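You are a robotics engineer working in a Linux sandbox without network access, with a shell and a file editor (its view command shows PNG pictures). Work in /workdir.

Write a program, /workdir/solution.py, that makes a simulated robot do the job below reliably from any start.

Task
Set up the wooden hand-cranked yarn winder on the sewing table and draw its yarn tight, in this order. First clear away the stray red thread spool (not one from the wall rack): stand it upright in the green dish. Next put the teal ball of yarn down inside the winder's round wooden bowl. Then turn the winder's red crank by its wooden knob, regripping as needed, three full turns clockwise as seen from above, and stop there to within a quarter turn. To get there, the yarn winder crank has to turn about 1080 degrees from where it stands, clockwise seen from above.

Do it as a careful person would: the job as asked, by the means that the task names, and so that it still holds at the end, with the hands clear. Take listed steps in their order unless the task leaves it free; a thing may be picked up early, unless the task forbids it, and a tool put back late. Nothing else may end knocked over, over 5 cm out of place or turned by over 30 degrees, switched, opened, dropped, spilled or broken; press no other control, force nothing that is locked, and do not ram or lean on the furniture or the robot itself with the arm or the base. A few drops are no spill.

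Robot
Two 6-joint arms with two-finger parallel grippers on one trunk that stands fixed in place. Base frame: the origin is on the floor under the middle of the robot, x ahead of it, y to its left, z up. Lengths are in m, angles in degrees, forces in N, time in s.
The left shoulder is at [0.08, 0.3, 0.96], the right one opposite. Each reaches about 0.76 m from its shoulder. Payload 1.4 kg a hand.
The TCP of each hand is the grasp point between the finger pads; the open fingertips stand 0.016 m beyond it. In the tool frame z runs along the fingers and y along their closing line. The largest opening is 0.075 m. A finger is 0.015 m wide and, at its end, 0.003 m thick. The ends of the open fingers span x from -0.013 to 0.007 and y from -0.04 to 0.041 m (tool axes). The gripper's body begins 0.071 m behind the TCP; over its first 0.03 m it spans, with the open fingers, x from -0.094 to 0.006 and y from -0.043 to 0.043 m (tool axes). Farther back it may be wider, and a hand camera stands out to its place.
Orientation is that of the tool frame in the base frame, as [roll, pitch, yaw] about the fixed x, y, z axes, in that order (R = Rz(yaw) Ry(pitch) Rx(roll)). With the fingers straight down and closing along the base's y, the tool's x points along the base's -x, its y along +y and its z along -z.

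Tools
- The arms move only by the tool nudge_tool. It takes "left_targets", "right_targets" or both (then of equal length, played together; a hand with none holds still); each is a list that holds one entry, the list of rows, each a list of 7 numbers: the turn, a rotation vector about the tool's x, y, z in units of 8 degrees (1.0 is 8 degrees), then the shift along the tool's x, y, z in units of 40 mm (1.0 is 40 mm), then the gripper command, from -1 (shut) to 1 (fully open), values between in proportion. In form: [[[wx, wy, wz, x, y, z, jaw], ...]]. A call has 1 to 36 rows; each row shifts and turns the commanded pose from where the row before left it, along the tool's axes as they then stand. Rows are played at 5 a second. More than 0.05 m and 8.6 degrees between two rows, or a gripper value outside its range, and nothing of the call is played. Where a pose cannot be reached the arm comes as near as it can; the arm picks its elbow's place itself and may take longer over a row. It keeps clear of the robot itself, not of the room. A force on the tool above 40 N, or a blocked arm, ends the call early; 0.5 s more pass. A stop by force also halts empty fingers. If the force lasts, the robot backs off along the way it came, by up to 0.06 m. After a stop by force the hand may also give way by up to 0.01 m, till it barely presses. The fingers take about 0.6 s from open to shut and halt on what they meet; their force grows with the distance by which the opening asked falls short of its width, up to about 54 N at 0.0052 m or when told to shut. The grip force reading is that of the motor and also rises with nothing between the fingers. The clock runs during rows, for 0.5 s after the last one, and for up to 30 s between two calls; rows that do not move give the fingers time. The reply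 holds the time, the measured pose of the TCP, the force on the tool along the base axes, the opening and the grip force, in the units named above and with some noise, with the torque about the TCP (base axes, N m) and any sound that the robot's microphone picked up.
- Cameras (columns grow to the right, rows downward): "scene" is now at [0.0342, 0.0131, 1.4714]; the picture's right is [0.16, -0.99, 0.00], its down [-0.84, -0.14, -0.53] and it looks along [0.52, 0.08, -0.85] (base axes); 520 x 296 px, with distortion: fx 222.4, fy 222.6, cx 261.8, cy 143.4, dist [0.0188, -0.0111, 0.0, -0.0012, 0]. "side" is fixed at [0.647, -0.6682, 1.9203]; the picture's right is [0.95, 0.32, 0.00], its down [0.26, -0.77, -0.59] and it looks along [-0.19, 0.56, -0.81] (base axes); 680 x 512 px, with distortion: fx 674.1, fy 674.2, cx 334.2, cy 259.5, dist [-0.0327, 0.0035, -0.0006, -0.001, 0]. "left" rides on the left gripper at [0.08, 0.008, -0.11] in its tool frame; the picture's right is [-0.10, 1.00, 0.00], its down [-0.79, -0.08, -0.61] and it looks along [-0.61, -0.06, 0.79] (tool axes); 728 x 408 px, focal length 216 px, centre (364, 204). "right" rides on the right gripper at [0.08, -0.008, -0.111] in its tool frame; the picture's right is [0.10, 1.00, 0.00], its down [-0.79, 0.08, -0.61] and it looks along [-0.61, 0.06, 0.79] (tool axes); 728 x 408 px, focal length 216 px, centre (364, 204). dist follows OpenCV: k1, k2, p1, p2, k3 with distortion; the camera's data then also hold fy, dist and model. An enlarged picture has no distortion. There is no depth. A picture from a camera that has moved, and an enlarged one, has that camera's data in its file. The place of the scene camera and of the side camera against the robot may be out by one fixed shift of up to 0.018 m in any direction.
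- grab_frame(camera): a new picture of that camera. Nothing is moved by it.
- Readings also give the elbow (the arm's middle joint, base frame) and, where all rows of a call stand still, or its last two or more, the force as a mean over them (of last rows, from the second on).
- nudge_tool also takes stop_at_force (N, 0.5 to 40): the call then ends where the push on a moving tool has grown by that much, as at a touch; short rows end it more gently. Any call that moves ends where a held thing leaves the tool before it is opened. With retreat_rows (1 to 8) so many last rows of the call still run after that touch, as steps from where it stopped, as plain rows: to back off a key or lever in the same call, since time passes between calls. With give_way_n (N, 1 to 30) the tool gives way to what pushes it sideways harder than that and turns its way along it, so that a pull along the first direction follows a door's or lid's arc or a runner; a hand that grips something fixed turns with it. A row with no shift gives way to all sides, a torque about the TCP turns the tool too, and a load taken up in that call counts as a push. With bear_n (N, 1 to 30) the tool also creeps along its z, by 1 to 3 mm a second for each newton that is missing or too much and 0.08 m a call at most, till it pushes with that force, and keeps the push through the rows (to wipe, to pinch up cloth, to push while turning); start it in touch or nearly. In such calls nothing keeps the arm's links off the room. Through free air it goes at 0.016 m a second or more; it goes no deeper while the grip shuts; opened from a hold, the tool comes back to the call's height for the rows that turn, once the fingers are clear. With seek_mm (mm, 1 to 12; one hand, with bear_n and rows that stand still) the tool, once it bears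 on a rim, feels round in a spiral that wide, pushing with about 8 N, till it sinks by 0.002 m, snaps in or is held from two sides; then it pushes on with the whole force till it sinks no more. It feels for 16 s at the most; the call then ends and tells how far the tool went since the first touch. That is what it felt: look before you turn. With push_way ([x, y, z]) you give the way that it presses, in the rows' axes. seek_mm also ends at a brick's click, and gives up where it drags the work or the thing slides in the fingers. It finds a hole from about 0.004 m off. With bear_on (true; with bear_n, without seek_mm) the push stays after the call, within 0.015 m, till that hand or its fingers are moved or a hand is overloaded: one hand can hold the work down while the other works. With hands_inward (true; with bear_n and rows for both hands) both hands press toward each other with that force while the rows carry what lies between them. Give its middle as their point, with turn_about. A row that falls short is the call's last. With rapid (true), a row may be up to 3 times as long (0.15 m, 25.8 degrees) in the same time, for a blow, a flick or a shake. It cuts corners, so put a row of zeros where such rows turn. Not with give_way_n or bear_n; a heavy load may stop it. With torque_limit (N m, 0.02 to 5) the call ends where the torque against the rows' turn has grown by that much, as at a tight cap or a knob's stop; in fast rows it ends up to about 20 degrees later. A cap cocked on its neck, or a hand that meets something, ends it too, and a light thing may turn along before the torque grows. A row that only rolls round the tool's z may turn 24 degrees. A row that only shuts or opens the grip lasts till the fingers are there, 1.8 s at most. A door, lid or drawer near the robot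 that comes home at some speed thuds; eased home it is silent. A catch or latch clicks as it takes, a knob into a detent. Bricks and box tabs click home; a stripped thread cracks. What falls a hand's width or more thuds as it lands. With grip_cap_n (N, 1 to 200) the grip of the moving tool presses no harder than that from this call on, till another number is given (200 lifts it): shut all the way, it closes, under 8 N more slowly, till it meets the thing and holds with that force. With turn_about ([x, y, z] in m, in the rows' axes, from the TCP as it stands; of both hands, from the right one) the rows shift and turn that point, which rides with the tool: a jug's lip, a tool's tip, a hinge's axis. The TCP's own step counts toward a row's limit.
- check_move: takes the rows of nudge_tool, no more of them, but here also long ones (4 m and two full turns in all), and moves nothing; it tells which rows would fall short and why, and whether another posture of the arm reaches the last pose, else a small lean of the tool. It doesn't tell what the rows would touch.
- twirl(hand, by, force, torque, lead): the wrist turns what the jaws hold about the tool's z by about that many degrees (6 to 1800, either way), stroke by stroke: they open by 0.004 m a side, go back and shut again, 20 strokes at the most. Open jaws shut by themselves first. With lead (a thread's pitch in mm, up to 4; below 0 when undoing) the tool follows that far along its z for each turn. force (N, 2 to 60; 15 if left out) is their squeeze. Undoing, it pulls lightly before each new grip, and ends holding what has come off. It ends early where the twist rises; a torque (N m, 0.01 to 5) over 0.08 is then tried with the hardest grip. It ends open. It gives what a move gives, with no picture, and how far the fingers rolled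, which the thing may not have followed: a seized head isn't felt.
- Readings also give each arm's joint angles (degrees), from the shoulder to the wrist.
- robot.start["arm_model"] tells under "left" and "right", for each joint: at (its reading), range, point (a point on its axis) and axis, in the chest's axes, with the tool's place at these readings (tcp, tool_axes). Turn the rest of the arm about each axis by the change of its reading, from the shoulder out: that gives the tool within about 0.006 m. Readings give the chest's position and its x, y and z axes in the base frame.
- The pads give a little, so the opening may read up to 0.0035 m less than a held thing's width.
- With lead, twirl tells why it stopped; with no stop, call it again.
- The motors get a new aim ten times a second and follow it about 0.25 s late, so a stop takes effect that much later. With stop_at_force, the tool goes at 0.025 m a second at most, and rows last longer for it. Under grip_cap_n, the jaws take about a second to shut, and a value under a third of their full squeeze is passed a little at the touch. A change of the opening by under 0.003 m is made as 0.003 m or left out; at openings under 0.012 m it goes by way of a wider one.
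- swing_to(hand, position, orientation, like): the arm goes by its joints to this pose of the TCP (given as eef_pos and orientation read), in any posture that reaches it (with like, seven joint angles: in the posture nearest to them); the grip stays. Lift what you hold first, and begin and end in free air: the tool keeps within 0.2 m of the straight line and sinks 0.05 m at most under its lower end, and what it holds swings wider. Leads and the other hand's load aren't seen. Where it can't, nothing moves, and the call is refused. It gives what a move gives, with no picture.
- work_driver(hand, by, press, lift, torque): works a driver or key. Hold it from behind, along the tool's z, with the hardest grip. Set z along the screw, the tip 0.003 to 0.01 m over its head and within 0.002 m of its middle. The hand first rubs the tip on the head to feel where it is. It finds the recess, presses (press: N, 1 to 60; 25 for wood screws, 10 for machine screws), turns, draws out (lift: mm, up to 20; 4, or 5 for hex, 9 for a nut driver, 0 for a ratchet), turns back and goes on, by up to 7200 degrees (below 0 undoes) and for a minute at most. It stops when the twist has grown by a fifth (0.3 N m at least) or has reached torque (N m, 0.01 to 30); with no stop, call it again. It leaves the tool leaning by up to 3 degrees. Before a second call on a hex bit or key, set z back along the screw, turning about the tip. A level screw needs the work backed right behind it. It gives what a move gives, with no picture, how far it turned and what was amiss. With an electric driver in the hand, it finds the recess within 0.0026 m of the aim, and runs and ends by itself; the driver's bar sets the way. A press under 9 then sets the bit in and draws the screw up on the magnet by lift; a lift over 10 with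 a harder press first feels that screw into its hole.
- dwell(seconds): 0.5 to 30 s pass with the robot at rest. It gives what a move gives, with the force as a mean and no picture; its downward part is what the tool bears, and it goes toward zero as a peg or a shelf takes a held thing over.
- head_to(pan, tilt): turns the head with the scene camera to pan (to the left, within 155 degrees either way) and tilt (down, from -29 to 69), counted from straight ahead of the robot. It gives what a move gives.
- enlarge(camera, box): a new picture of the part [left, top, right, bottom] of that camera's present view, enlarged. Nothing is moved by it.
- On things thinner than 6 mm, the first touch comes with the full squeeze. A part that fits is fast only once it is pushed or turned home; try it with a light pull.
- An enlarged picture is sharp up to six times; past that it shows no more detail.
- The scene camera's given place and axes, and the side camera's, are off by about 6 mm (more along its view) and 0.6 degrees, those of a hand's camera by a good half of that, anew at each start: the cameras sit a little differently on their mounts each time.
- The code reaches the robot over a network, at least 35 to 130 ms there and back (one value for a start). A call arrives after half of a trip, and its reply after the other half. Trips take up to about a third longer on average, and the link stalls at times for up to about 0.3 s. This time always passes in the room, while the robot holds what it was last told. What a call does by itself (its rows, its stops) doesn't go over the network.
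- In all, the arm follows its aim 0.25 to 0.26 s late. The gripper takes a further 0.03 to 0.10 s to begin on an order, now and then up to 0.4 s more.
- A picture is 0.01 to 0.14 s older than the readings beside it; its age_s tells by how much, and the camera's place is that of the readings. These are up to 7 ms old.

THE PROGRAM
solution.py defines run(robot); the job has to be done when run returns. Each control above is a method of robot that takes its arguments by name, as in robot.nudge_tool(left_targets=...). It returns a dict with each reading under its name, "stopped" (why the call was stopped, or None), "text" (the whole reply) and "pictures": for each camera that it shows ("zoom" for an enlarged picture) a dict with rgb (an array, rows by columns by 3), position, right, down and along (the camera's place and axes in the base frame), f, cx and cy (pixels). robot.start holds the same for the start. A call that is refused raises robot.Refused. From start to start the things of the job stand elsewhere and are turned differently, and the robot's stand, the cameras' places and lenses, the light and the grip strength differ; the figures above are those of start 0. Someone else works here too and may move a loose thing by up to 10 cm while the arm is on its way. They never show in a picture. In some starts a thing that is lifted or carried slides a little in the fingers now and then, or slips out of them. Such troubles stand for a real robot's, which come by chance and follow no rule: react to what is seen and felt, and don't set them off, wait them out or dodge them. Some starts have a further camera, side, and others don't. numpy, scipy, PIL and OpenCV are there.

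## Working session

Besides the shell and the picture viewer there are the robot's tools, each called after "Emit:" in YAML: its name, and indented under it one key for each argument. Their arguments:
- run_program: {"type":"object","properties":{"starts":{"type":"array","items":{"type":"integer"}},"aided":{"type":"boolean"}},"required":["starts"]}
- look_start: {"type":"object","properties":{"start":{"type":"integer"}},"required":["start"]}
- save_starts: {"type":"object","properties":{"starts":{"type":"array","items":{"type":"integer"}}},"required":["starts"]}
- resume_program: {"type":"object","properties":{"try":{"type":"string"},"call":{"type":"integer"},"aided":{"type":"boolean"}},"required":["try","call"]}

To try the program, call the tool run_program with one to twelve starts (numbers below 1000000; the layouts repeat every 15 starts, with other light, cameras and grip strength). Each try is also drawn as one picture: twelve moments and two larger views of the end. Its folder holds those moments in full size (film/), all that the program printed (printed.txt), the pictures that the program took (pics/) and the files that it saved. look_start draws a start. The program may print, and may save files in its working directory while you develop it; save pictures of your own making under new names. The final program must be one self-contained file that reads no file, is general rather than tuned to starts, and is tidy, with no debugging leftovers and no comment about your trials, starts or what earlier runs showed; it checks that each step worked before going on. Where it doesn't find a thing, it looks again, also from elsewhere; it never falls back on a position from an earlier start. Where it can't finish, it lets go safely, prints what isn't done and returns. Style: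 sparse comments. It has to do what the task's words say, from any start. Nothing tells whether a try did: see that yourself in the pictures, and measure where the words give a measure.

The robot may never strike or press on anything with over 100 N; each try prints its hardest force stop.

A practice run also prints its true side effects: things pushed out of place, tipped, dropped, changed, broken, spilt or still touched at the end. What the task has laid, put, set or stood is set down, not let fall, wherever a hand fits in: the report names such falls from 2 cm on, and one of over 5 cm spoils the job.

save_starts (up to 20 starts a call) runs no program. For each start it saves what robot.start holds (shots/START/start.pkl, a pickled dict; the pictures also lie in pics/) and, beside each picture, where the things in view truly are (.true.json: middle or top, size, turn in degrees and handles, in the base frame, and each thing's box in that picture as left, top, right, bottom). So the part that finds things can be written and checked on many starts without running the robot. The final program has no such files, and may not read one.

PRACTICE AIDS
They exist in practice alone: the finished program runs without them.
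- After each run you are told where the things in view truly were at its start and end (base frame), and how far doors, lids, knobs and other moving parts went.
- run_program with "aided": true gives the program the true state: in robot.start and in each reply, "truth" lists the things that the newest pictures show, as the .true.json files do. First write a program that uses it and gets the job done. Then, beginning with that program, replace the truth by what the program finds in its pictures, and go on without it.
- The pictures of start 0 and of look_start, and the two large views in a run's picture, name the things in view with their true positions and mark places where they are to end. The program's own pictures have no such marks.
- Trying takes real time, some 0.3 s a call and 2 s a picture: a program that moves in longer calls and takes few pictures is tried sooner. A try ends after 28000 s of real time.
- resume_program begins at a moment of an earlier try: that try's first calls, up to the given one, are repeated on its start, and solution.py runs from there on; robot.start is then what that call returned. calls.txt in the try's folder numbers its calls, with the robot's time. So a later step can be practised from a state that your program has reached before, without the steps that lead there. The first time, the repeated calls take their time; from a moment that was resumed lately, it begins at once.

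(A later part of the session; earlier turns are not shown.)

```bash
cd /workdir && wc -l src/*.py && cat src/c_job.py
```

```text
  286 src/a_vision.py
  221 src/b_arm.py
  427 src/c_job.py
   57 src/dev.py
   19 src/dev_drop.py
    4 src/dev_survey.py
  106 src/vis.py
 1120 total


# ---------------------------------------------------------------- what is where

def lying(thing):
    return abs(thing.axis[2]) < 0.7


def extent(shape, axis, way=UP):
    """How far the spool or the ball reaches from its centre in some direction."""
    along, across = abs(axis @ way), norm(np.cross(axis, way))
    if shape is SPOOL:
        return SPOOL_HALF * along + SPOOL_RADIUS * across
    return np.hypot(BALL_HALF * along, BALL_RADIUS * across)


def knob_at(pivot, degrees):
    return pivot + CRANK_RADIUS * heading(degrees) + (KNOB_MIDDLE - DISC_TOP) * UP


class Scene:
    """The things of the job as they were last seen."""

    def __init__(self, robot, arms):
        self.robot, self.arms = robot, arms
        self.head, self.pan = Camera(robot, "scene"), None
        self.things = {}
        self.crank_angle = None

    def __getitem__(self, shape):
        return self.things[shape]

    def on_winder(self, distance):
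        disc = self[DISC].centre
        return disc + distance * unit(level(self[BOWL].centre - disc))

    def board(self):
        return [(self.on_winder(d), 0.062, BOARD) for d in np.linspace(-0.005, DISC_TO_BOWL + 0.005, 8)]

    def floor(self, point):
        """The height of whatever lies under a point."""
        tops = [(self.on_winder(0), 0.052, DISC_TOP), (self.on_winder(DISC_TO_PLATTER), 0.036, PLATTER)]
        tops += self.board()
        if DISH in self.things:
            tops.append((self[DISH].centre, DISH_RADIUS, DISH_FLOOR))
        return TABLE + next((top for centre, radius, top in tops if norm(level(point - centre)) < radius), 0.0)

    def obstacles(self, apart_from=None):
        """Upright cylinders round all that stands on the table, less those round a given point."""
        if BOWL not in self.things:
            return [(*WORK_MIDDLE[:2], 0.1, TABLE + 0.06)]
        posts = [(self.on_winder(DISC_TO_PLATTER), 0.036, PLATTER), (self[DISC].centre, 0.052, DISC_TOP),
                  (self[BOWL].centre, 0.051, 0.048), (knob_at(self[DISC].centre, self.crank_angle), 0.012, 0.095)]
        behind = np.cross(self.on_winder(1) - self.on_winder(0), UP)
        posts.append((self.on_winder(0.14) + 0.04 * behind * np.sign(behind[0]), 0.012, 0.12))  # the yarn guide
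        for shape, radius, top in ((DISH, DISH_RADIUS, DISH_RIM), (BALL, BALL_RADIUS, BALL_HALF), (SPOOL, 0.02, SPOOL_HALF)):
            if shape in self.things:
                posts.append((self[shape].centre, radius, self[shape].centre[2] - TABLE + top))
        if apart_from is not None:
            posts = [post for post in posts if norm(level(post[0] - apart_from)) > post[1]]
        return [(*centre[:2], radius, TABLE + top) for centre, radius, top in posts + self.board()]

    def free_spots(self, apart_from=None):
        """Places on the table in front of the winder with nothing near."""
        posts = np.array(self.obstacles(apart_from))
        spots = [level(self.on_winder(along)) + [-front, 0.0, TABLE]
                 for along in np.arange(0.02, 0.35, 0.08) for front in (0.17, 0.27)]
        return [spot for spot in spots if min(norm(posts[:, :2] - spot[:2], axis=1) - posts[:, 2]) > 0.05]

    def cameras(self):
        """The head's camera turned three ways, then those of the free hands over the table."""
        for pan in (5, 30, -20):
            if pan != self.pan:
                self.robot.head_to(pan=pan, tilt=57)
                self.pan, self.head.frame = pan, View(self.robot.grab_frame(camera="scene")["pictures"]["scene"])
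            yield self.head
        for arm in self.arms:
            if arm.opening > 0:
                azimuth = arm.facing(WORK_MIDDLE)
                arm.travel(Pose(arm.base + 0.38 * heading(azimuth) + 0.03 * UP, azimuth, 15.0), self.obstacles())
                yield arm.camera
                arm.park(self.obstacles())

    def survey(self, *shapes):
        missing = list(shapes)
        for camera in self.cameras():
            overview = camera.zoom(WORK_MIDDLE, 0.3)
            while missing and self.find(camera, overview, missing[0]):
                missing.pop(0)
            if not missing:
                return
        raise Trouble(f"cannot find the {missing[0].name}")

    def resting(self, view, pixel, height):
        """The point on a pixel's ray that lies so high above whatever is under it."""
        for top in (DISC_TOP, PLATTER, BOARD, DISH_FLOOR, 0.0):
            point = view.at_height(pixel, TABLE + top + height)
            if self.floor(point) >= TABLE + top:
                return point

    def guesses(self, view, shape, pixel):
        """The ways in which the shape could rest at a pixel."""
        if shape is DISC:
            return [(view.at_height(pixel, TABLE + DISC_TOP), UP)]
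        if shape is DISH:
            return [(view.at_height(pixel, TABLE + 0.02) - (0.02 - DISH_FLOOR) * UP, UP)]
        axes = [UP] + [heading(a) for a in range(0, 180, 30)]
        return [(self.resting(view, pixel, extent(shape, axis)), axis) for axis in axes]

    def find(self, camera, overview, shape):
        """Look for a thing where it was last, then wherever its colour shows."""
        pixels = [p for p in patches(overview, shape) if within_work(overview.at_height(p, TABLE + 0.02))][:5]
        if shape in self.things:
            pixels.insert(0, overview.project(self[shape].centre + 0.016 * UP * (shape is DISH)))
        for pixel in pixels:
            guesses = self.guesses(overview, shape, pixel)
            view = camera.zoom(guesses[0][0], shape.radius + 0.03)
            fits = [fit(view, shape, centre, axis, 0.025, keep_height=True, lean=0 if axis is UP else 15)
                    for centre, axis in guesses]
            fits = [f._replace(support=f.support - 0.12 * lying(f)) for f in fits]  # a freer fit has to show more
            seen = max(fits, key=lambda f: f.support)
            if seen.support > shape.sure and (shape is not DISC or self.find_winder(camera, overview, view, seen.centre)):
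                self.things[shape] = seen._replace(axis=unit(level(seen.axis)) if lying(seen) else UP)
                return True
        return False

    def find_winder(self, camera, overview, view, pivot):
        """Find the bowl and the knob that go with a crank's disc."""
        if BOWL not in self.things:
            places = [pivot + DISC_TO_BOWL * heading(a) + (BOARD - DISC_TOP) * UP for a in np.arange(0, 360, 1.5)]
            place = places[best_place(overview, BOWL, places)]
            bowl = fit(camera.zoom(place, 0.08), BOWL, place, search=0.01, keep_height=True)
            if bowl.support < BOWL.sure:
                return False
            self.things[BOWL] = bowl
        degrees = np.arange(0.0, 360.0, 4.0)
        self.note_crank(degrees[best_place(view, KNOB, [knob_at(pivot, a) for a in degrees])])
        return True

    def note_crank(self, degrees):
        """Keep the knob's bearing as one continuous number over all turns."""
        before = degrees if self.crank_angle is None else self.crank_angle
        self.crank_angle = before + wrap(degrees - before)

    def holds(self, holder, shape):
        thing = self[shape]
        return norm(level(thing.centre - self[holder].centre)) < 0.025 and not (shape is SPOOL and lying(thing))


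def within_work(point):
    return 0.22 < point[0] < 0.8 and -0.35 < point[1] < 0.45


# ---------------------------------------------------------------- the job

GRIP_FORCE = {SPOOL: 25, BALL: 15, KNOB: 35}
STANDOFF, HOVER, ABOVE_CENTRE, ROUND_KNOB = 0.11, 0.065, 0.005, 0.052
DETOUR = 4.0


def grasp_point(thing):
    return thing.centre + (0.008 if lying(thing) else ABOVE_CENTRE) * UP


def opening_for(shape, axis, hand_axes):
    return min(2 * extent(shape, axis, hand_axes[:, 1]) + 0.028, OPEN)


def all_round(arm, point):
    return [Pose(point, arm.facing(point) + askew, tilt) for askew in range(-105, 106, 15) for tilt in range(-35, 66, 5)]


def costs(arm, poses, obstacles, opening, lift):
    """The cost of each pose together with the ways in and out."""
    return np.array([arm.cost([p, p.back(0.04), p.back(STANDOFF), p.moved(lift * UP)], obstacles, opening) for p in poses])


class Releases:
    """The poses in which an arm can set a thing down on one of some floors."""

    def __init__(self, scene, arm, shape, floors, may_lie=False):
        self.shape, self.may_lie, self.poses, self.costs = shape, may_lie, [], []
        for floor in floors:
            poses = all_round(arm, floor + (extent(shape, UP) + ABOVE_CENTRE) * UP)
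            self.poses += poses
            self.costs = np.append(self.costs, costs(arm, poses, scene.obstacles(apart_from=floor), OPEN, HOVER))
        self.axes = np.array([p.axes for p in self.poses])
        self.toward_arms = np.array([[unit(level(a.base - p.point)) for a in scene.arms] for p in self.poses])

    def best(self, held_axis):
        """The cost and the pose of the best release for a thing whose axis lies so in the tool frame."""
        if not self.poses:
            return np.inf, None
        axes = self.axes @ held_axis
        lean = np.degrees(np.arccos(abs(axes[:, 2]).clip(0, 1)))
        if self.shape is BALL:
            extra = (np.minimum(lean, 90 - lean) / 40) ** 2
        else:
            # A spool that stays lying is easiest to stand up later if it points at one of the arms.
            pointing = abs((self.toward_arms * axes[:, None]).sum(2)).max(1)
            as_it_lies = np.where(self.may_lie & (lean > 80), DETOUR + 10 * (1 - pointing), np.inf)
            extra = np.where(lean < 18, (lean / 15) ** 2, as_it_lies)
        best = np.argmin(self.costs + extra)
        return self.costs[best] + extra[best], self.poses[best]


class Job:
    def __init__(self, robot):
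        self.robot = robot
        self.arms = [Arm(robot, side) for side in ("left", "right")]
        self.scene = Scene(robot, self.arms)
        self.crank_goal, self.delivered = None, set()
        self.steps = [("stand the spool in the dish", lambda: self.transfer(SPOOL, DISH)),
                      ("put the ball in the bowl", lambda: self.transfer(BALL, BOWL)),
                      ("turn the crank three turns", self.wind)]
        self.left_to_do = self.steps

    def check(self):
        """Look at the table with the hands clear and note which steps are still to do."""
        self.clear_hands()
        self.scene.survey(DISC, DISH, BALL, SPOOL)
        if self.crank_goal is None:
            self.crank_goal = self.scene.crank_angle - CRANK_TURN
        done = (SPOOL in self.delivered and self.scene.holds(DISH, SPOOL),
                BALL in self.delivered and self.scene.holds(BOWL, BALL),
                self.scene.crank_angle - self.crank_goal < 30)
        self.left_to_do = [step for step, ok in zip(self.steps, done) if not ok]

    def clear_hands(self):
        for arm in self.arms:
            if arm.load:
                arm.set_jaws(0.0)
                if arm.holding():
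                    self.put_aside(arm)
            arm.load = None
            if arm.opening == 0:
                arm.set_jaws(OPEN)
            arm.park(self.scene.obstacles())

    # ---- spool and ball

    def grasps(self, arm, shape):
        thing = self.scene[shape]
        point = grasp_point(thing)
        poses = all_round(arm, point)
        if shape is SPOOL and lying(thing):
            askew = [wrap(bearing(thing.axis) + turn - arm.facing(point)) for turn in range(0, 360, 90)]
            poses = [Pose(point, arm.facing(point) + a, tilt) for a in askew for tilt in range(-35, 66, 5)]
        obstacles = self.scene.obstacles(apart_from=point)
        for pose in poses:
            cost, = costs(arm, [pose], obstacles, opening_for(shape, thing.axis, pose.axes), 0.05)
            if cost < np.inf:
                yield cost + ((pose.tilt - 35) / 100) ** 2, pose

    def plan_grasp(self, shape, holder):
        """The arm and the grasp that take a thing to its holder, or else to a better place to try again from."""
        thing, best = self.scene[shape], (np.inf, None, None)
        grasps = {arm: list(self.grasps(arm, shape)) for arm in self.arms}
        for detour, floors in ((0.0, [self.scene[holder].centre]), (DETOUR, self.scene.free_spots(thing.centre))):
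            for arm in self.arms:
                if grasps[arm] and detour < best[0]:
                    releases = Releases(self.scene, arm, shape, floors, may_lie=detour > 0)
                    plans = [(detour + cost + releases.best(thing.axis @ pose.axes)[0], arm, pose) for cost, pose in grasps[arm]]
                    best = min(best, *plans, key=lambda plan: plan[0])
        if best[0] == np.inf:
            raise Trouble(f"no hand can take the {shape.name}")
        return best[1:]

    def transfer(self, shape, holder):
        arm, grasp = self.plan_grasp(shape, holder)
        self.pick(arm, grasp, shape)
        for _ in range(3):
            try:
                return self.deliver(arm, holder)
            except NotSeen as trouble:
                print(f"Trouble: {trouble}")
                aside = arm.aim.raised_to(TABLE + 0.11).turned(arm.base, 35 * np.sign(arm.base[1]))
                arm.travel(aside, self.scene.obstacles())
                self.scene.survey(DISC, DISH)

    def pick(self, arm, grasp, shape):
        thing = self.scene[shape]
        arm.travel(grasp.back(STANDOFF), self.scene.obstacles())
        arm.calibrate()
        arm.opening = opening_for(shape, thing.axis, grasp.axes)
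        axis, lean = thing.axis, 10 if lying(thing) else 1.5
        for search, back in ((0.035, 0.055), (0.012, 0.03), (0.01, 0.0), (0.01, 0.0)):
            thing = arm.see(shape, thing._replace(axis=axis), search, lean)
            arm.reach(grasp_point(thing) - back * arm.axes[:, 2])
        arm.take(shape, thing)
        self.delivered.discard(shape)
        arm.set_jaws(0.0, grip_cap_n=GRIP_FORCE[shape])
        arm.play([arm.aim] * 4)
        arm.confirm_hold()
        del self.scene.things[shape]
        arm.slide(arm.aim.moved(0.045 * UP))
        self.look_at_load(arm)

    def look_at_load(self, arm):
        """See where the held thing sits; it may have slid in the fingers."""
        arm.confirm_hold()
        load = arm.carried()
        if arm.load is SPOOL:
            seen = arm.see(SPOOL, load, 0.025, least=0.0)
        else:
            squeeze = (arm.gap + 0.001) / (2 * extent(BALL, load.axis, arm.axes[:, 1]))
            seen = arm.see(squeezed_ball(arm.axes[:, 1], squeeze), load, 0.025, lean=0.0, least=0.0)
        if seen.support > 0.5:
            arm.take(arm.load, seen)

    def carry(self, arm, releases):
        """Carry the load to just above the best of the releases, and return that release."""
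        cost, release = releases.best(arm.held.axis)
        if cost == np.inf:
            raise Trouble(f"the {arm.side} hand cannot set the {arm.load.name} down there as it holds it")
        hover = release.moved(HOVER * UP - 0.02 * heading(arm.facing(release.point)))
        arm.travel(hover, self.scene.obstacles())
        arm.reach(hover.point, tolerance=0.008, tries=1)
        return release

    def deliver(self, arm, holder):
        shape, target = arm.load, self.scene[holder]
        self.carry(arm, Releases(self.scene, arm, shape, [target.centre]))
        for search, height in ((0.035, 0.035), (0.012, 0.008)):
            target = arm.see(holder, target._replace(axis=UP), search)
            self.look_at_load(arm)
            point = self.resting_point(arm, target)
            arm.reach(point + height * UP)
        arm.see(holder, target._replace(axis=UP), 0.012, least=0.3)
        self.set_down(arm, point, self.scene[holder].centre)
        self.delivered.add(shape)

    def put_aside(self, arm):
        release = self.carry(arm, Releases(self.scene, arm, arm.load, self.scene.free_spots(), may_lie=True))
        spot = level(release.point) + TABLE * UP
        self.look_at_load(arm)
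        point = self.resting_point(arm, Fit(spot, UP, 0.0))
        for height in (0.03, 0.008):
            arm.reach(point + height * UP)
        self.set_down(arm, point, spot)

    def resting_point(self, arm, floor):
        """Where the TCP will be when its load stands on a floor."""
        load, righted = arm.carried(), swing(floor.axis, UP)
        return arm.levelled(floor) + extent(arm.load, righted @ load.axis) * UP - righted @ (load.centre - arm.at)

    def set_down(self, arm, point, floor):
        """Lower the load until the hand stops following, and let go."""
        for _ in range(8):
            before = arm.at[2]
            arm.slide(arm.aim.moved(-0.004 * UP))
            if before - arm.at[2] < 0.0015 and arm.at[2] < point[2] + 0.006:
                break
        arm.confirm_hold()
        shape, axis = arm.load, arm.carried().axis
        self.scene.things[shape], arm.load = Fit(floor + extent(shape, axis) * UP, axis, 0.0), None
        arm.set_jaws(opening_for(shape, axis, arm.axes))

    # ---- crank

    def plan_stroke(self, arms, pivot, knob):
        """The arm, its first pose and the sweep for the next stroke; the hand turns along with the crank."""
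        error = pivot - self.scene[DISC].centre
        obstacles = self.scene.obstacles(apart_from=knob_at(pivot - error, self.scene.crank_angle))
        plans = []
        for arm, tilt, most in product(arms, range(40, 69, 4), range(20, 81, 10)):
            sweep = min(most, self.scene.crank_angle - self.crank_goal)
            middle = Pose(knob + ABOVE_CENTRE * UP, 0.0, tilt).turned(pivot, -sweep / 2)
            middle = middle._replace(azimuth=arm.facing(middle.point))
            poses = [middle.turned(pivot, sweep * t) for t in (0, 0.25, -0.25, -0.5, 0.5)]
            plans.append((arm.cost(poses, obstacles, OPEN, error) + 25 / sweep + (tilt / 120) ** 2, arm, poses[-1], sweep))
        cost, *plan = min(plans, key=lambda plan: plan[0])
        if cost == np.inf:
            raise Trouble("the knob is out of reach")
        return plan

    def see_knob(self, arm, knob):
        seen = arm.see(KNOB, Fit(knob, UP, 0.0), 0.01, lean=5.0, least=0.0)
        return seen.centre if seen.support > KNOB.sure else knob

    def wind(self):
        scene = self.scene
        pivot = scene[DISC].centre
        arm, start, _ = self.plan_stroke(self.arms, pivot, knob_at(pivot, scene.crank_angle))
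        arm.travel(start.back(STANDOFF).moved(0.03 * UP), scene.obstacles())
        arm.calibrate()
        pivot = arm.levelled(arm.see(DISC, scene[DISC], 0.035))
        knob = knob_at(pivot, scene.crank_angle)
        arm.opening = ROUND_KNOB
        arm.slide(self.plan_stroke([arm], pivot, knob)[1].back(0.045))
        knob = self.see_knob(arm, knob)
        while scene.crank_angle - self.crank_goal > 8:
            _, start, sweep = self.plan_stroke([arm], pivot, knob)
            arm.slide(start)
            knob = self.see_knob(arm, knob)
            arm.reach(knob + ABOVE_CENTRE * UP, tolerance=0.004, tries=2)
            scene.note_crank(bearing(knob - pivot))
            knob = self.stroke(arm, pivot, knob, sweep)

    def stroke(self, arm, pivot, knob, sweep):
        """Grip the knob, carry it clockwise by sweep and let go; returns where it has got to."""
        arm.set_jaws(0.0, grip_cap_n=GRIP_FORCE[KNOB])
        if not 0.016 < arm.gap < 0.03:
            raise Trouble("the knob is not in the hand")
        held = (knob - arm.at) @ arm.axes
        try:
            arm.play(between(arm.aim, arm.aim._replace(point=arm.at).turned(pivot, -sweep), 0.005, pivot))
        finally:
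            knob = level(arm.at + arm.axes @ held) + knob[2] * UP
            self.scene.note_crank(bearing(knob - pivot))
        arm.opening = ROUND_KNOB
        arm.slide(arm.aim.back(0.004), stride=0.001)
        return knob


def run(robot):
    job = Job(robot)
    for _ in range(12):
        try:
            job.check()
            if not job.left_to_do:
                print("Done.")
                return
            job.left_to_do[0][1]()
        except (Trouble, robot.Refused) as trouble:
            print(f"Trouble: {trouble}")
    print("Not done:", ", ".join(name for name, _ in job.left_to_do))
```

```bash
cd /workdir && cat src/b_arm.py && cat src/dev.py src/dev_drop.py build.py
```

```text
# ---------------------------------------------------------------- the arms

class Trouble(Exception):
    """Something did not go as planned."""


class NotSeen(Trouble):
    """A thing is not where it was seen before."""


class Pose(namedtuple("Pose", "point azimuth tilt")):
    """A hand that closes level, its fingers leaning by tilt from straight down toward azimuth."""

    @property
    def axes(self):
        (c, s, _), (down, ahead, _) = heading(self.azimuth), heading(self.tilt)
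        return np.array([[-c * down, -s, c * ahead], [-s * down, c, s * ahead], [-ahead, 0.0, -down]])

    def moved(self, by):
        return self._replace(point=self.point + by)

    def back(self, distance):
        return self.moved(-distance * self.axes[:, 2])

    def raised_to(self, z):
        return self.moved(UP * max(z - self.point[2], 0.0))

    def turned(self, pivot, degrees):
        point = pivot + Rotation.from_euler("z", degrees, degrees=True).apply(self.point - pivot)
        return Pose(point, self.azimuth + degrees, self.tilt)


def between(start, end, stride, pivot=None):
    """Poses from start (left out) to end: in a straight line, or round an upright axis through pivot."""
    turn = abs(end.azimuth - start.azimuth) + abs(end.tilt - start.tilt)
    count = int(max(norm(end.point - start.point) / stride, turn / 6)) + 1
    if pivot is None:
        pivot, sweep = start.point, 0.0
    else:
        sweep = wrap(bearing(end.point - pivot) - bearing(start.point - pivot))
    end = end.turned(pivot, -sweep)
    return [Pose(*(a + (b - a) * t for a, b in zip(start, end))).turned(pivot, sweep * t)
            for t in np.arange(1, count + 1) / count]


# Balls round the fingers, the body, the wrist and the camera: x, y, z in the tool frame, radius, room wanted.
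HAND = np.array([[-3, 39, 10, 4, 18], [-3, -39, 10, 4, 18], [-10, 42, -20, 13, 18], [-10, -42, -20, 13, 18],
                 [-25, 42, -58, 28, 25], [-25, -42, -58, 28, 25], [-72, 25, -92, 28, 25], [-72, -25, -92, 28, 25],
                 [-44, 0, -150, 55, 30], [45, 0, -135, 14, 30], [87, 0, -119, 16, 45]]) / 1000
OPEN = 0.075


def gaps(pose, obstacles, opening=OPEN):
    """How far each ball of the hand is from the table, the robot's stand and the obstacles (x, y, radius, top)."""
    balls = HAND[:, :3].copy()
    balls[:6, 1] -= np.sign(balls[:6, 1]) * (OPEN - opening) / 2
    centres = pose.point + balls @ pose.axes.T
    posts = np.array([(0.06, 0.3, 0.06, 1.0), (0.06, -0.3, 0.06, 1.0), *obstacles])
    aside = np.c_[norm(centres[:, None, :2] - posts[:, :2], axis=2) - posts[:, 2], centres[:, 0] - 0.16]
    above = centres[:, 2:] - np.append(posts[:, 3], 0.85)
    distance = np.hypot(aside.clip(0), above.clip(0)).min(1)
    distance[4:] = np.minimum(distance[4:], centres[4:, 2] - TABLE)
    return distance - HAND[:, 3]


class Arm:
    SPAN, PITCH = 0.511, 85.0

    def __init__(self, robot, side):
        self.robot, self.side = robot, side
        self.base = np.array(robot.start["chest position"]) + robot.start["arm_model"][side]["point"][0]
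        self.base[2] = robot.start["chest position"][2]
        self.parking = Pose(self.base + [0.25, 0.6 * self.base[1], 0.0], 0.0, 10.0)
        self.camera, self.mount = Camera(robot, side), None
        self.camera_error, self.calibration = np.zeros(3), 0.0
        self.read(robot.start)
        self.take_aim_from_reading()
        self.opening = self.gap
        self.load, self.held = None, None

    def read(self, reply):
        self.at = np.array(reply[f"{self.side}_eef_pos"])
        self.axes = Rotation.from_euler("xyz", reply[f"{self.side}_orientation"], degrees=True).as_matrix()
        self.gap = reply[f"{self.side}_finger_gap"]
        frame = self.camera.frame
        self.mount = self.mount or ((frame.eye - self.at) @ self.axes, frame.axes @ self.axes)
        frame.eye, frame.axes = self.at + self.axes @ self.mount[0], self.mount[1] @ self.axes.T
        self.camera.shift = self.axes @ self.camera_error

    def take_aim_from_reading(self):
        azimuth = self.facing(self.at) + wrap(bearing(self.axes[:, 1]) - 90 - self.facing(self.at))
        tilt = bearing([-self.axes[2, 2], self.axes[:, 2] @ heading(azimuth)])
        self.aim, self.aim_axes = Pose(self.at, azimuth, tilt), self.axes

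    def facing(self, point):
        return bearing(point - self.base)

    def posture(self, pose):
        """The span from shoulder to wrist, how far out the wrist is, and the wrist's pitch, yaw and roll."""
        upper, lower = 0.264, 0.2523
        x, _, z = pose.axes.T
        wrist = pose.point - 0.166 * z - 0.044 * x - self.base
        out = unit(level(wrist))
        link = unit((z @ out) * out + z[2] * UP)
        wrist = wrist - 0.074 * link - 0.02 * out
        bend = np.arccos(np.clip((wrist @ wrist - upper ** 2 - lower ** 2) / (2 * upper * lower), -1, 1))
        forearm = bearing([wrist[2], wrist @ out]) + bearing([lower + upper * np.cos(bend), upper * np.sin(bend)])
        pitch = 166.2 - bearing([-link[2], link @ out]) - forearm
        return norm(wrist), wrist @ out, pitch, angle(z, link), angle(x, link[2] * out - (link @ out) * UP)

    def ease(self, pose):
        """How well a pose lies within the arm's range: 0 at its border, 1 far inside."""
        span, out, pitch, yaw, roll = self.posture(pose)
        return min((self.SPAN - span) / 0.02, (out - 0.08) / 0.06, (self.PITCH - abs(pitch)) / 15, (75 - yaw) / 20,
                   (112 - roll) / 15, 1.0)

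    def cost(self, poses, obstacles, opening=OPEN, error=0.0):
        """Low for poses that are easy to reach and leave room round the hand; infinite if they are not."""
        ease = min(self.ease(pose) for pose in poses)
        if ease <= 0:
            return np.inf
        room = np.min([gaps(pose.moved(-error), obstacles, opening) for pose in poses], axis=0) / HAND[:, 4]
        if room.min() <= 0:
            return np.inf
        askew = poses[0].azimuth - self.facing(poses[0].point)
        return 0.6 * (1 - ease) ** 2 + 2 * ((1 - room).clip(0) ** 2).sum() + (askew / 100) ** 2

    def stretched(self, pose, most=12):
        """The pose, with the fingers leaning further out if the arm falls short otherwise."""
        for more in range(most + 1):
            span, _, pitch, _, _ = self.posture(pose._replace(tilt=pose.tilt + more))
            if span < self.SPAN and pitch < self.PITCH:
                return pose._replace(tilt=pose.tilt + more)
        return pose

    def play(self, poses, **options):
        poses = [step for start, end in zip([self.aim, *poses], poses) for step in between(start, end, 0.04)]
        for first in range(0, len(poses), 36):
            rows, aim, axes = [], self.aim, self.aim_axes
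            for pose in poses[first:first + 36]:
                turn = Rotation.from_matrix(axes.T @ pose.axes).as_rotvec(degrees=True)
                shift = (pose.point - aim.point) @ axes
                rows.append([*(turn / 8).tolist(), *(shift / 0.04).tolist(), 2 * self.opening / OPEN - 1])
                aim, axes = pose, pose.axes
            reply = self.robot.nudge_tool(**{f"{self.side}_targets": [rows]}, **options)
            self.aim, self.aim_axes = aim, axes
            self.read(reply)
            if reply["stopped"] or "out of reach" in reply["text"]:
                self.take_aim_from_reading()
                raise Trouble(f"the {self.side} arm stopped: {reply['stopped'] or 'out of reach'}")

    def slide(self, to, stride=0.012):
        self.play(between(self.aim, self.stretched(to), stride))

    def reach(self, point, tolerance=0.0025, tries=3):
        """Bring the measured TCP to a point nearby; the soft joints leave it short of its aim."""
        for _ in range(tries):
            if norm(point - self.at) > tolerance:
                self.slide(self.aim.moved(point - self.at))

    def travel(self, goal, obstacles):
        """Go to a pose by the lowest way that clears the obstacles."""
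        load = self.at[2] - self.carried().centre[2] + 0.015 if self.load else 0.0
        for height in np.arange(TABLE + 0.09, TABLE + 0.21, 0.015):
            start, end = self.aim.raised_to(height), goal.raised_to(height)
            across = [self.stretched(p, 40) for p in [start, *between(start, end, 0.025, self.base)]]
            if all(gaps(p.moved(-UP * load), obstacles).min() > 0.028 for p in across):
                break
        self.play(between(self.aim, across[0], 0.02) + across + between(across[-1], self.stretched(goal), 0.015))

    def park(self, obstacles):
        if norm(self.aim.point - self.parking.point) > 0.02:
            if self.at[2] < TABLE + 0.1:
                self.slide(self.aim.back(0.085))
            self.opening = OPEN
            self.travel(self.parking, obstacles)
            if norm(self.at - self.aim.point) > 0.01:
                self.take_aim_from_reading()

    def set_jaws(self, opening, **options):
        self.opening = opening
        self.play([self.aim] * 4, **options)

    def take(self, shape, thing):
        """Note a thing's place in the tool frame."""
        self.load, self.held = shape, thing._replace(centre=(thing.centre - self.at) @ self.axes, axis=thing.axis @ self.axes)

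    def carried(self):
        return self.held._replace(centre=self.at + self.axes @ self.held.centre, axis=self.axes @ self.held.axis)

    def holding(self):
        return self.opening == 0 and self.gap > 0.016

    def confirm_hold(self):
        if not self.holding():
            raise Trouble(f"the {self.load.name} is not in the hand")

    def calibrate(self):
        """Take the camera's error out, so that the open fingers are seen where they are read."""
        if self.calibration > 0.6:
            return
        pair = [(FINGER * [1, side, 1]) @ self.axes.T for side in (-1, 1)]
        shape = Shape("fingers", lambda view, centre, axis: ([centre + f for f in pair], []), [-1 / 3] * 3, 0.4, 0.03)
        seen = fit(self.camera.zoom(self.at, 0.05), shape, self.at, search=0.01)
        if seen.support > max(self.calibration, 0.4):
            self.calibration = seen.support
            self.camera_error = self.camera_error + (self.at - seen.centre) @ self.axes
            self.camera.shift = self.axes @ self.camera_error

    def see(self, shape, expected, search, lean=4.0, least=0.45):
        view = self.camera.zoom(expected.centre, shape.radius + search)
        seen = fit(view, shape, expected.centre, expected.axis, search, lean=lean)
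        if seen.support < least:
            raise NotSeen(f"the {shape.name} is not where it was")
        return seen

    def levelled(self, seen):
        """Where to move to meet an upright thing; the hand leans off its reading by as much as the thing seems to."""
        return self.at + swing(seen.axis, UP) @ (seen.centre - self.at)


# ---- DEV TAIL
import pickle as _pk, traceback as _tb
np.set_printoptions(precision=4, suppress=True, linewidth=200)
_LOG = []; _N = dict(pic=0, call=0, truth=None)
_fit = fit
_OUT = []; _print = print
def print(*a):
    _OUT.append(' '.join(str(x) for x in a))
    if _OUT[-1].startswith(('Trouble', 'Done', 'Not done', 'Traceback')): _print(_N['call'], _OUT[-1][-600:])
def _tr(name):
    T = _N['truth'] or []
    key = {'spool': 'thread spool', 'ball': 'leftover yarn', 'dish': 'button dish', 'crank': 'yarn winder crank', 'bowl': 'yarn bowl'}.get(name)
    return [(t.get('centre', t.get('top')), t.get('tilt', t.get('now'))) for t in T if t['name'] == key and t.get('centre', [0, 0])[1] < 0.4]
def fit(view, shape, centre, axis=UP, search=0.02, keep_height=False, lean=0.0):
    r = _fit(view, shape, centre, axis, search, keep_height, lean)
    pts = outline(view, *shape.form(view, r.centre, r.axis))[0]
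    _LOG.append(dict(pic=view.no, shape=shape.name, guess=centre, gaxis=axis, search=search, keep=keep_height, lean=lean, centre=r.centre, axis=r.axis, support=r.support, eye=view.eye, px=view.project(pts), truth=_N['truth']))
    if not (keep_height and axis is not UP and r.support < 0.5):
        print(f"  fit#{view.no} {shape.name} s={r.support:.2f} c={r.centre} d={np.round((r.centre-centre)*1000,1)} ax={np.round(r.axis,2)}", _tr(shape.name) or '')
    return r
_vi = View.__init__
def _vinit(s, *a, **k):
    _vi(s, *a, **k); s.no = _N['pic']
View.__init__ = _vinit
_nc = Scene.note_crank
def _note(s, d):
    _nc(s, d); print(f"  crank {s.crank_angle:.0f}")
Scene.note_crank = _note
_pg = Job.plan_grasp
def _plan(s, *a):
    r = _pg(s, *a); print('PLAN', r[0].side, r[1]); return r
Job.plan_grasp = _plan
_pl = Arm.play
def _play(s, poses, **k):
    try: _pl(s, poses, **k)
    finally: print(f"{_N['call']} t={_N['t']} {s.side[0]} n={len(poses)} at={s.at} off={np.round((s.at-s.aim.point)*1000,1)} az={s.aim.azimuth:.0f} ti={s.aim.tilt:.0f} rot={np.degrees(Rotation.from_matrix(s.axes@s.aim_axes.T).magnitude()):.1f} gap={s.gap} F={_N['r'][s.side+'_ft_force']}", _N['extra'] or '')
Arm.play = _play
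class _Proxy:
    def __init__(s, r): s.r = r; s.start = r.start; s.Refused = r.Refused
    def __getattr__(s, n):
        def f(**k):
            r = getattr(s.r, n)(**k); _N['call'] += 1
            if r.get('pictures'):
                _N['pic'] += 1; t = r.get('truth'); _N['truth'] = t['things'] if isinstance(t, dict) else t
            if n == 'nudge_tool':
                _N['t'] = r['t']; _N['r'] = r
                _N['extra'] = [l for l in r['text'].split('\n') if not l.startswith(('left_', 'right_', 'chest', 'head', 't:')) and 'allow a turn' not in l]
            return r
        return f
_run = run
def run(robot):
    try: _main(_Proxy(robot))
    except Exception: print(_tb.format_exc())
    finally: _pk.dump(_LOG, open('log.pkl', 'wb')); open('out.txt', 'w').write('\n'.join(_OUT) + '\n')
def _main(robot): _run(robot)

CRANK_TURN = 0.0
_DROP = dict(spool=1, ball=1)
_tv = Arm.travel
def _travel(s, goal, obstacles):
    if s.load and _DROP[s.load.name] > 0:
        _DROP[s.load.name] -= 1
        f = _RNG.uniform(0.0, 1.0); play = s.play
        def cut(poses):
            k = max(2, int(f * len(poses))); del s.play
            s.play(poses[:k]); s.opening = 0.06 if s.load is SPOOL else 0.075; s.play(poses[k:k + 3] + [poses[min(k + 2, len(poses) - 1)]]); s.set_jaws(0.0)
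            raise Trouble(f"DROPPED at {f:.2f}")
        s.play = cut
    _tv(s, goal, obstacles)
Arm.travel = _travel
def _main(robot):
    global _RNG
    _RNG = np.random.default_rng(int(robot.start['pictures']['scene']['rgb'].sum()))
    _run(robot)
import sys
s=''.join(open('src/'+f).read() for f in('a_vision.py','b_arm.py','c_job.py'))
open('core.py','w').write(s)
if len(sys.argv)>1: s+=''.join(open('src/'+a+'.py').read() for a in sys.argv[1:])
open('solution.py','w').write(s)
```

```bash
cd /workdir && cat src/a_vision.py
```

```text
"""Set up the yarn winder: spool into the dish, ball into the bowl, three turns of the crank."""
from collections import namedtuple
from itertools import product

import cv2
import numpy as np
from scipy.ndimage import map_coordinates
from scipy.optimize import least_squares
from scipy.spatial.transform import Rotation

norm = np.linalg.norm
UP = np.array([0.0, 0.0, 1.0])

# Sizes in metres; heights are above the table top.
TABLE = 0.78
BOARD, PLATTER, DISC_TOP, KNOB_MIDDLE = 0.018, 0.036, 0.040, 0.075
DISH_FLOOR, DISH_RIM, DISH_RADIUS = 0.004, 0.029, 0.058
SPOOL_HALF, SPOOL_RADIUS = 0.023, 0.0155
BALL_HALF, BALL_RADIUS = 0.0285, 0.034
CRANK_RADIUS, DISC_TO_PLATTER, DISC_TO_BOWL = 0.038, 0.09, 0.21
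WORK_MIDDLE = np.array([0.47, 0.07, TABLE])
CRANK_TURN = 1080.0


def unit(v):
    return v / norm(v)


def level(v):
    return v * [1.0, 1.0, 0.0]


def heading(degrees):
    return np.array([np.cos(np.radians(degrees)), np.sin(np.radians(degrees)), 0.0])


def bearing(v):
    return np.degrees(np.arctan2(v[1], v[0]))


def wrap(degrees):
    return (degrees + 180.0) % 360.0 - 180.0


def angle(a, b):
    return np.degrees(np.arctan2(norm(np.cross(a, b)), a @ b))


def swing(a, b):
    """The smallest rotation that takes direction a to direction b."""
    axis = np.cross(a, b)
    return Rotation.from_rotvec(axis / (norm(axis) + 1e-12) * angle(a, b), degrees=True).as_matrix()


# ---------------------------------------------------------------- pictures and outlines

class View:
    """An undistorted picture with its camera."""

    def __init__(self, picture, shift=0.0):
        self.rgb = picture["rgb"].astype(np.float32)
        self.eye = np.array(picture["position"]) + shift
        self.axes = np.array([picture[k] for k in ("right", "down", "along")])
        self.f = picture["f"]
        self.centre = np.array([picture["cx"], picture["cy"]]) - 0.5
        self.size = np.array(self.rgb.shape[1::-1])

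    def project(self, points):
        q = (points - self.eye) @ self.axes.T
        return self.centre + self.f * q[..., :2] / np.maximum(q[..., 2:], 1e-3)

    def at_height(self, pixel, z):
        ray = np.append((pixel - self.centre) / self.f, 1.0) @ self.axes
        return self.eye + ray * (z - self.eye[2]) / min(ray[2], -1e-6)

    def pixel_size(self, point):
        return max((point - self.eye) @ self.axes[2], 1e-3) / self.f

    def shade(self, weights):
        """A mix of the log colours; with weights that sum to zero it ignores brightness."""
        return np.log(cv2.GaussianBlur(self.rgb, (0, 0), 1.0) + 8) @ np.array(weights, np.float32)


def sample(image, pixels):
    return map_coordinates(image, [pixels[..., 1], pixels[..., 0]], order=1, cval=np.nan)


class Hull:
    """The convex outline of some points in a picture."""

    def __init__(self, view, points):
        pixels = view.project(points)
        order = cv2.convexHull(pixels.astype(np.float32), returnPoints=False).ravel()
        self.points, self.pixels = points[order], pixels[order]
        edges = np.roll(self.pixels, -1, 0) - self.pixels
        self.lengths = norm(edges, axis=1) + 1e-9
        self.normals = edges[:, ::-1] * [1, -1] / self.lengths[:, None]

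    def covers(self, pixels):
        return (pixels @ self.normals.T - (self.pixels * self.normals).sum(1)).max(1) < 0

    def samples(self, count=64):
        ends = np.cumsum(self.lengths)
        s = (np.arange(count) + 0.5) * ends[-1] / count
        i = np.searchsorted(ends, s)
        t = ((ends[i] - s) / self.lengths[i])[:, None]
        return t * self.points[i] + (1 - t) * np.roll(self.points, -1, 0)[i], self.normals[i]


def outline(view, parts, holes):
    """Points and outward picture normals on the border of the parts less the holes."""
    parts, holes = [Hull(view, p) for p in parts], [Hull(view, p) for p in holes]
    points, normals = [], []
    for hull in parts + holes:
        p, n = hull.samples()
        pixels = view.project(p)
        keep = np.ones(len(p), bool)
        if hull in holes:
            keep, n = np.any([h.covers(pixels) for h in parts], 0), -n
        for other in holes if hull in holes else parts + holes:
            if other is not hull:
                keep &= ~other.covers(pixels)
        points.append(p[keep])
        normals.append(n[keep])
    return np.vstack(points), np.vstack(normals)


def lathe(centre, axis, *profile):
    a = np.linspace(0, 2 * np.pi, 40, endpoint=False)
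    rings = np.vstack([np.c_[r * np.cos(a), r * np.sin(a), np.full_like(a, z)] for r, z in profile])
    return centre + rings @ swing(UP, axis).T


def spool_form(view, centre, axis):
    end = axis if (view.eye - centre) @ axis > 0 else -axis
    end = end if end[2] > -0.9 else axis
    thread = lathe(centre, end, (0.0115, -0.019), (0.0143, -0.0155), (0.0143, 0.0155), (0.0115, 0.019))
    return [thread], [lathe(centre, end, (SPOOL_RADIUS, 0.0190), (SPOOL_RADIUS, SPOOL_HALF))]


def ball_form(view, centre, axis):
    rings = [(BALL_RADIUS * np.cos(a), BALL_HALF * np.sin(a)) for a in np.linspace(-1.5, 1.5, 15)]
    return [lathe(centre, axis, *rings)], []


def dish_form(view, centre, axis):
    return [lathe(centre, axis, (DISH_RADIUS, DISH_RIM - DISH_FLOOR))], []


def disc_form(view, centre, axis):
    return [lathe(centre, axis, (0.052, 0.0), (0.052, -0.009))], []


def bowl_form(view, centre, axis):
    floor, mouth = (lathe(centre, axis, (0.0458, z)) for z in (0.0, 0.0295))
    bare = np.vstack([a[Hull(view, b).covers(view.project(a))] for a, b in ((floor, mouth), (mouth, floor))])
    return [lathe(centre, axis, (0.0512, 0.0), (0.0512, 0.0295))], [bare] if len(bare) > 8 else []


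def knob_form(view, centre, axis):
    stem = lathe(centre, axis, (0.0063, -0.035), (0.0063, -0.01))
    bulb = lathe(centre, axis, (0.0063, -0.023), (0.0109, -0.010), (0.0109, 0.0115), (0.006, 0.0185))
    return [stem, bulb], []


# weights and contrast give the shade in which a thing stands out from what lies round it; sure is the share
# of its outline that has to show; hue is its log red/green and log green/blue less those of the table top.
Shape = namedtuple("Shape", "name form weights contrast radius sure hue", defaults=[0.6, None])
SPOOL = Shape("spool", spool_form, (1, -2, 1), 0.45, 0.028, 0.56, (0.73, -0.35))
BALL = Shape("ball", ball_form, (-1, 1, 0), 0.35, 0.035, 0.55, (-0.74, -0.27))
DISH = Shape("dish", dish_form, (-1, 1, 0), 0.15, 0.062, 0.6, (-0.31, -0.17))
DISC = Shape("crank", disc_form, (1, -2, 1), 0.25, 0.055, 0.6, (0.71, -0.13))
BOWL = Shape("bowl", bowl_form, (-1, 1.3, 0), 0.25, 0.060, 0.45)
KNOB = Shape("knob", knob_form, (-0.3, 1.3, -1), 0.20, 0.035, 0.5)
FINGER = np.array([[4, 38, 14.5], [4, 39.3, 14.5], [-11, 37.5, 10], [-20, 37.5, 0], [-38, 37.5, -30],
                   [7, 44.3, -15]]) / 1000

Fit = namedtuple("Fit", "centre axis support")


def edges(view, shade, pixels, normals, reach):
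    """Where along each normal the shade falls most steeply, and by how much it falls there."""
    steps = np.arange(-reach - 2, reach + 2.1, 0.5)
    line = sample(shade, pixels[:, None] + steps[:, None] * normals[:, None])
    steps = steps[4:-4]
    slope = np.nan_to_num(line[:, :-8] - line[:, 8:]) * (1 - 0.4 * (steps / reach) ** 2)
    found = pixels + steps[slope.argmax(1)][:, None] * normals
    across = found[:, None] + np.linspace(-3.5, 3.5, 15)[:, None] * normals[:, None]
    fall = np.nan_to_num(sample(shade, across[:, 0]) - sample(shade, across[:, -1]))
    # Blur mixes the plain colours, so the edge lies where they are mixed half and half.
    colour = np.nan_to_num(np.stack([sample(view.rgb[..., c], across) for c in range(3)], -1))
    inner, outer = colour[:, :2].mean(1, keepdims=True), colour[:, -2:].mean(1, keepdims=True)
    share = ((colour - outer) * (inner - outer)).sum(2) / (((inner - outer) ** 2).sum(2) + 1e-6)
    return found + (7.5 * np.clip(share, 0, 1).mean(1) - 3.75)[:, None] * normals, fall


def agreement(shape, shade, pixels, normals, probe):
    fall = sample(shade, pixels - probe * normals) - sample(shade, pixels + probe * normals)
    return np.clip(np.nan_to_num(fall) / shape.contrast, -0.5, 1).mean(-1)


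def fit(view, shape, centre, axis=UP, search=0.02, keep_height=False, lean=0.0):
    """Fit a thing's outline near centre; lean is how far (degrees) its axis is likely to be off."""
    shade = view.shade(shape.weights)
    points, normals = outline(view, *shape.form(view, centre, axis))
    step = max(min(shape.radius / 14, search / 4), 1.5 * view.pixel_size(centre))
    probe = max(2.0, 0.8 * step / view.pixel_size(centre))
    grid = np.arange(-(search // step), search // step + 1) * step
    if keep_height:
        ways, depths = np.eye(3), [0.0]
    else:
        ways, depths = np.vstack([view.axes[:2], unit(centre - view.eye)]), np.linspace(-search, search, 7)
    shifts = np.array([(a, b, c) for a in grid for b in grid for c in depths]) @ ways
    score = agreement(shape, shade, view.project(points + shifts[:, None]), normals, probe)
    guess, given = centre, axis
    centre = centre + shifts[np.argmax(score - 0.04 * (norm(shifts, axis=1) / search) ** 2)]

    for reach in (2.5 * probe, 1.5 * probe, 4.0, 3.0):
        points, normals = outline(view, *shape.form(view, centre, axis))
        found, fall = edges(view, shade, view.project(points), normals, reach)
        clear = fall > 0.5 * shape.contrast

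        def moved(x):
            return centre + x[:3] / 1000, Rotation.from_rotvec(x[3:], degrees=True).as_matrix()

        def misfit(x):
            place, turn = moved(x)
            off = ((view.project(place + (points - centre) @ turn.T) - found) * normals).sum(1)[clear]
            scale = 0.4 * reach
            return np.r_[scale * np.arctan(off / scale), np.cross(turn @ axis, given) * 115 / max(lean, 0.02),
                         x[3:] @ axis * 100, (place - guess) * [1 / search, 1 / search, 1e5 if keep_height else 1 / search]]

        centre, turn = moved(least_squares(misfit, np.zeros(6), max_nfev=12).x)
        axis = turn @ axis

    points, normals = outline(view, *shape.form(view, centre, axis))
    pixels = view.project(points)
    found, fall = edges(view, shade, pixels, normals, 4.0)
    near = norm(found - pixels, axis=1) < max(2.0, 0.045 * shape.radius / view.pixel_size(centre))
    return Fit(centre, axis, np.mean(near & (fall > 0.5 * shape.contrast)))


def squeezed_ball(way, share):
    """The ball squeezed to a share of its width along way."""
    strain = np.eye(3) - max(1 - share, 0.0) * np.outer(way, way)
    return BALL._replace(form=lambda view, centre, axis: ([centre + ball_form(view, 0.0, axis)[0][0] @ strain], []))


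def best_place(view, shape, places, axis=UP):
    """The index of the place where the shape's outline suits the picture best."""
    shade, scores = view.shade(shape.weights), []
    for place in places:
        points, normals = outline(view, *shape.form(view, place, axis))
        probe = max(2.0, 0.003 / view.pixel_size(place))
        scores.append(agreement(shape, shade, view.project(points), normals, probe))
    return int(np.argmax(scores))


def patches(view, shape):
    """Pixels at the middles of patches with about the shape's hue and size, the likeliest first."""
    hue = np.dstack([view.shade((1, -1, 0)), view.shade((0, 1, -1))])
    grid = np.array([(x, y, TABLE) for x in np.linspace(0.28, 0.55, 20) for y in np.linspace(-0.15, 0.35, 30)])
    hue -= [np.nanmedian(sample(hue[..., c], view.project(grid))) for c in (0, 1)]
    hue /= np.maximum(norm(hue, axis=2, keepdims=True) / norm(shape.hue), 1)
    like = np.exp(-((hue - shape.hue) ** 2).sum(2) / (0.4 * norm(shape.hue)) ** 2)
    size = shape.radius / view.pixel_size(WORK_MIDDLE)
    like = cv2.GaussianBlur(like, (0, 0), 0.35 * size)
    around = [np.roll(like, (1.5 * size * heading(a)[:2]).astype(int), (0, 1)) for a in range(0, 360, 30)]
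    score = like - np.sort(around, axis=0)[-3]
    peak = (score > 0.03) & (score == cv2.dilate(score, np.ones((int(2 * size), int(2 * size)))))
    return np.argwhere(peak)[np.argsort(-score[peak]), ::-1]


class Camera:
    def __init__(self, robot, name):
        self.robot, self.name = robot, name
        self.frame = View(robot.start["pictures"][name])
        self.shift = np.zeros(3)

    def zoom(self, centre, radius):
        """A new picture that shows everything within radius of centre."""
        size = self.frame.size
        half = size * np.clip(radius / self.frame.pixel_size(centre) / size[1], 1 / 12, 1 / 2)
        middle = np.clip(self.frame.project(centre), half, size - half)
        box = [int(round(edge)) for edge in (*(middle - half), *(middle + half))]
        return View(self.robot.enlarge(camera=self.name, box=box)["pictures"]["zoom"], self.shift)
```

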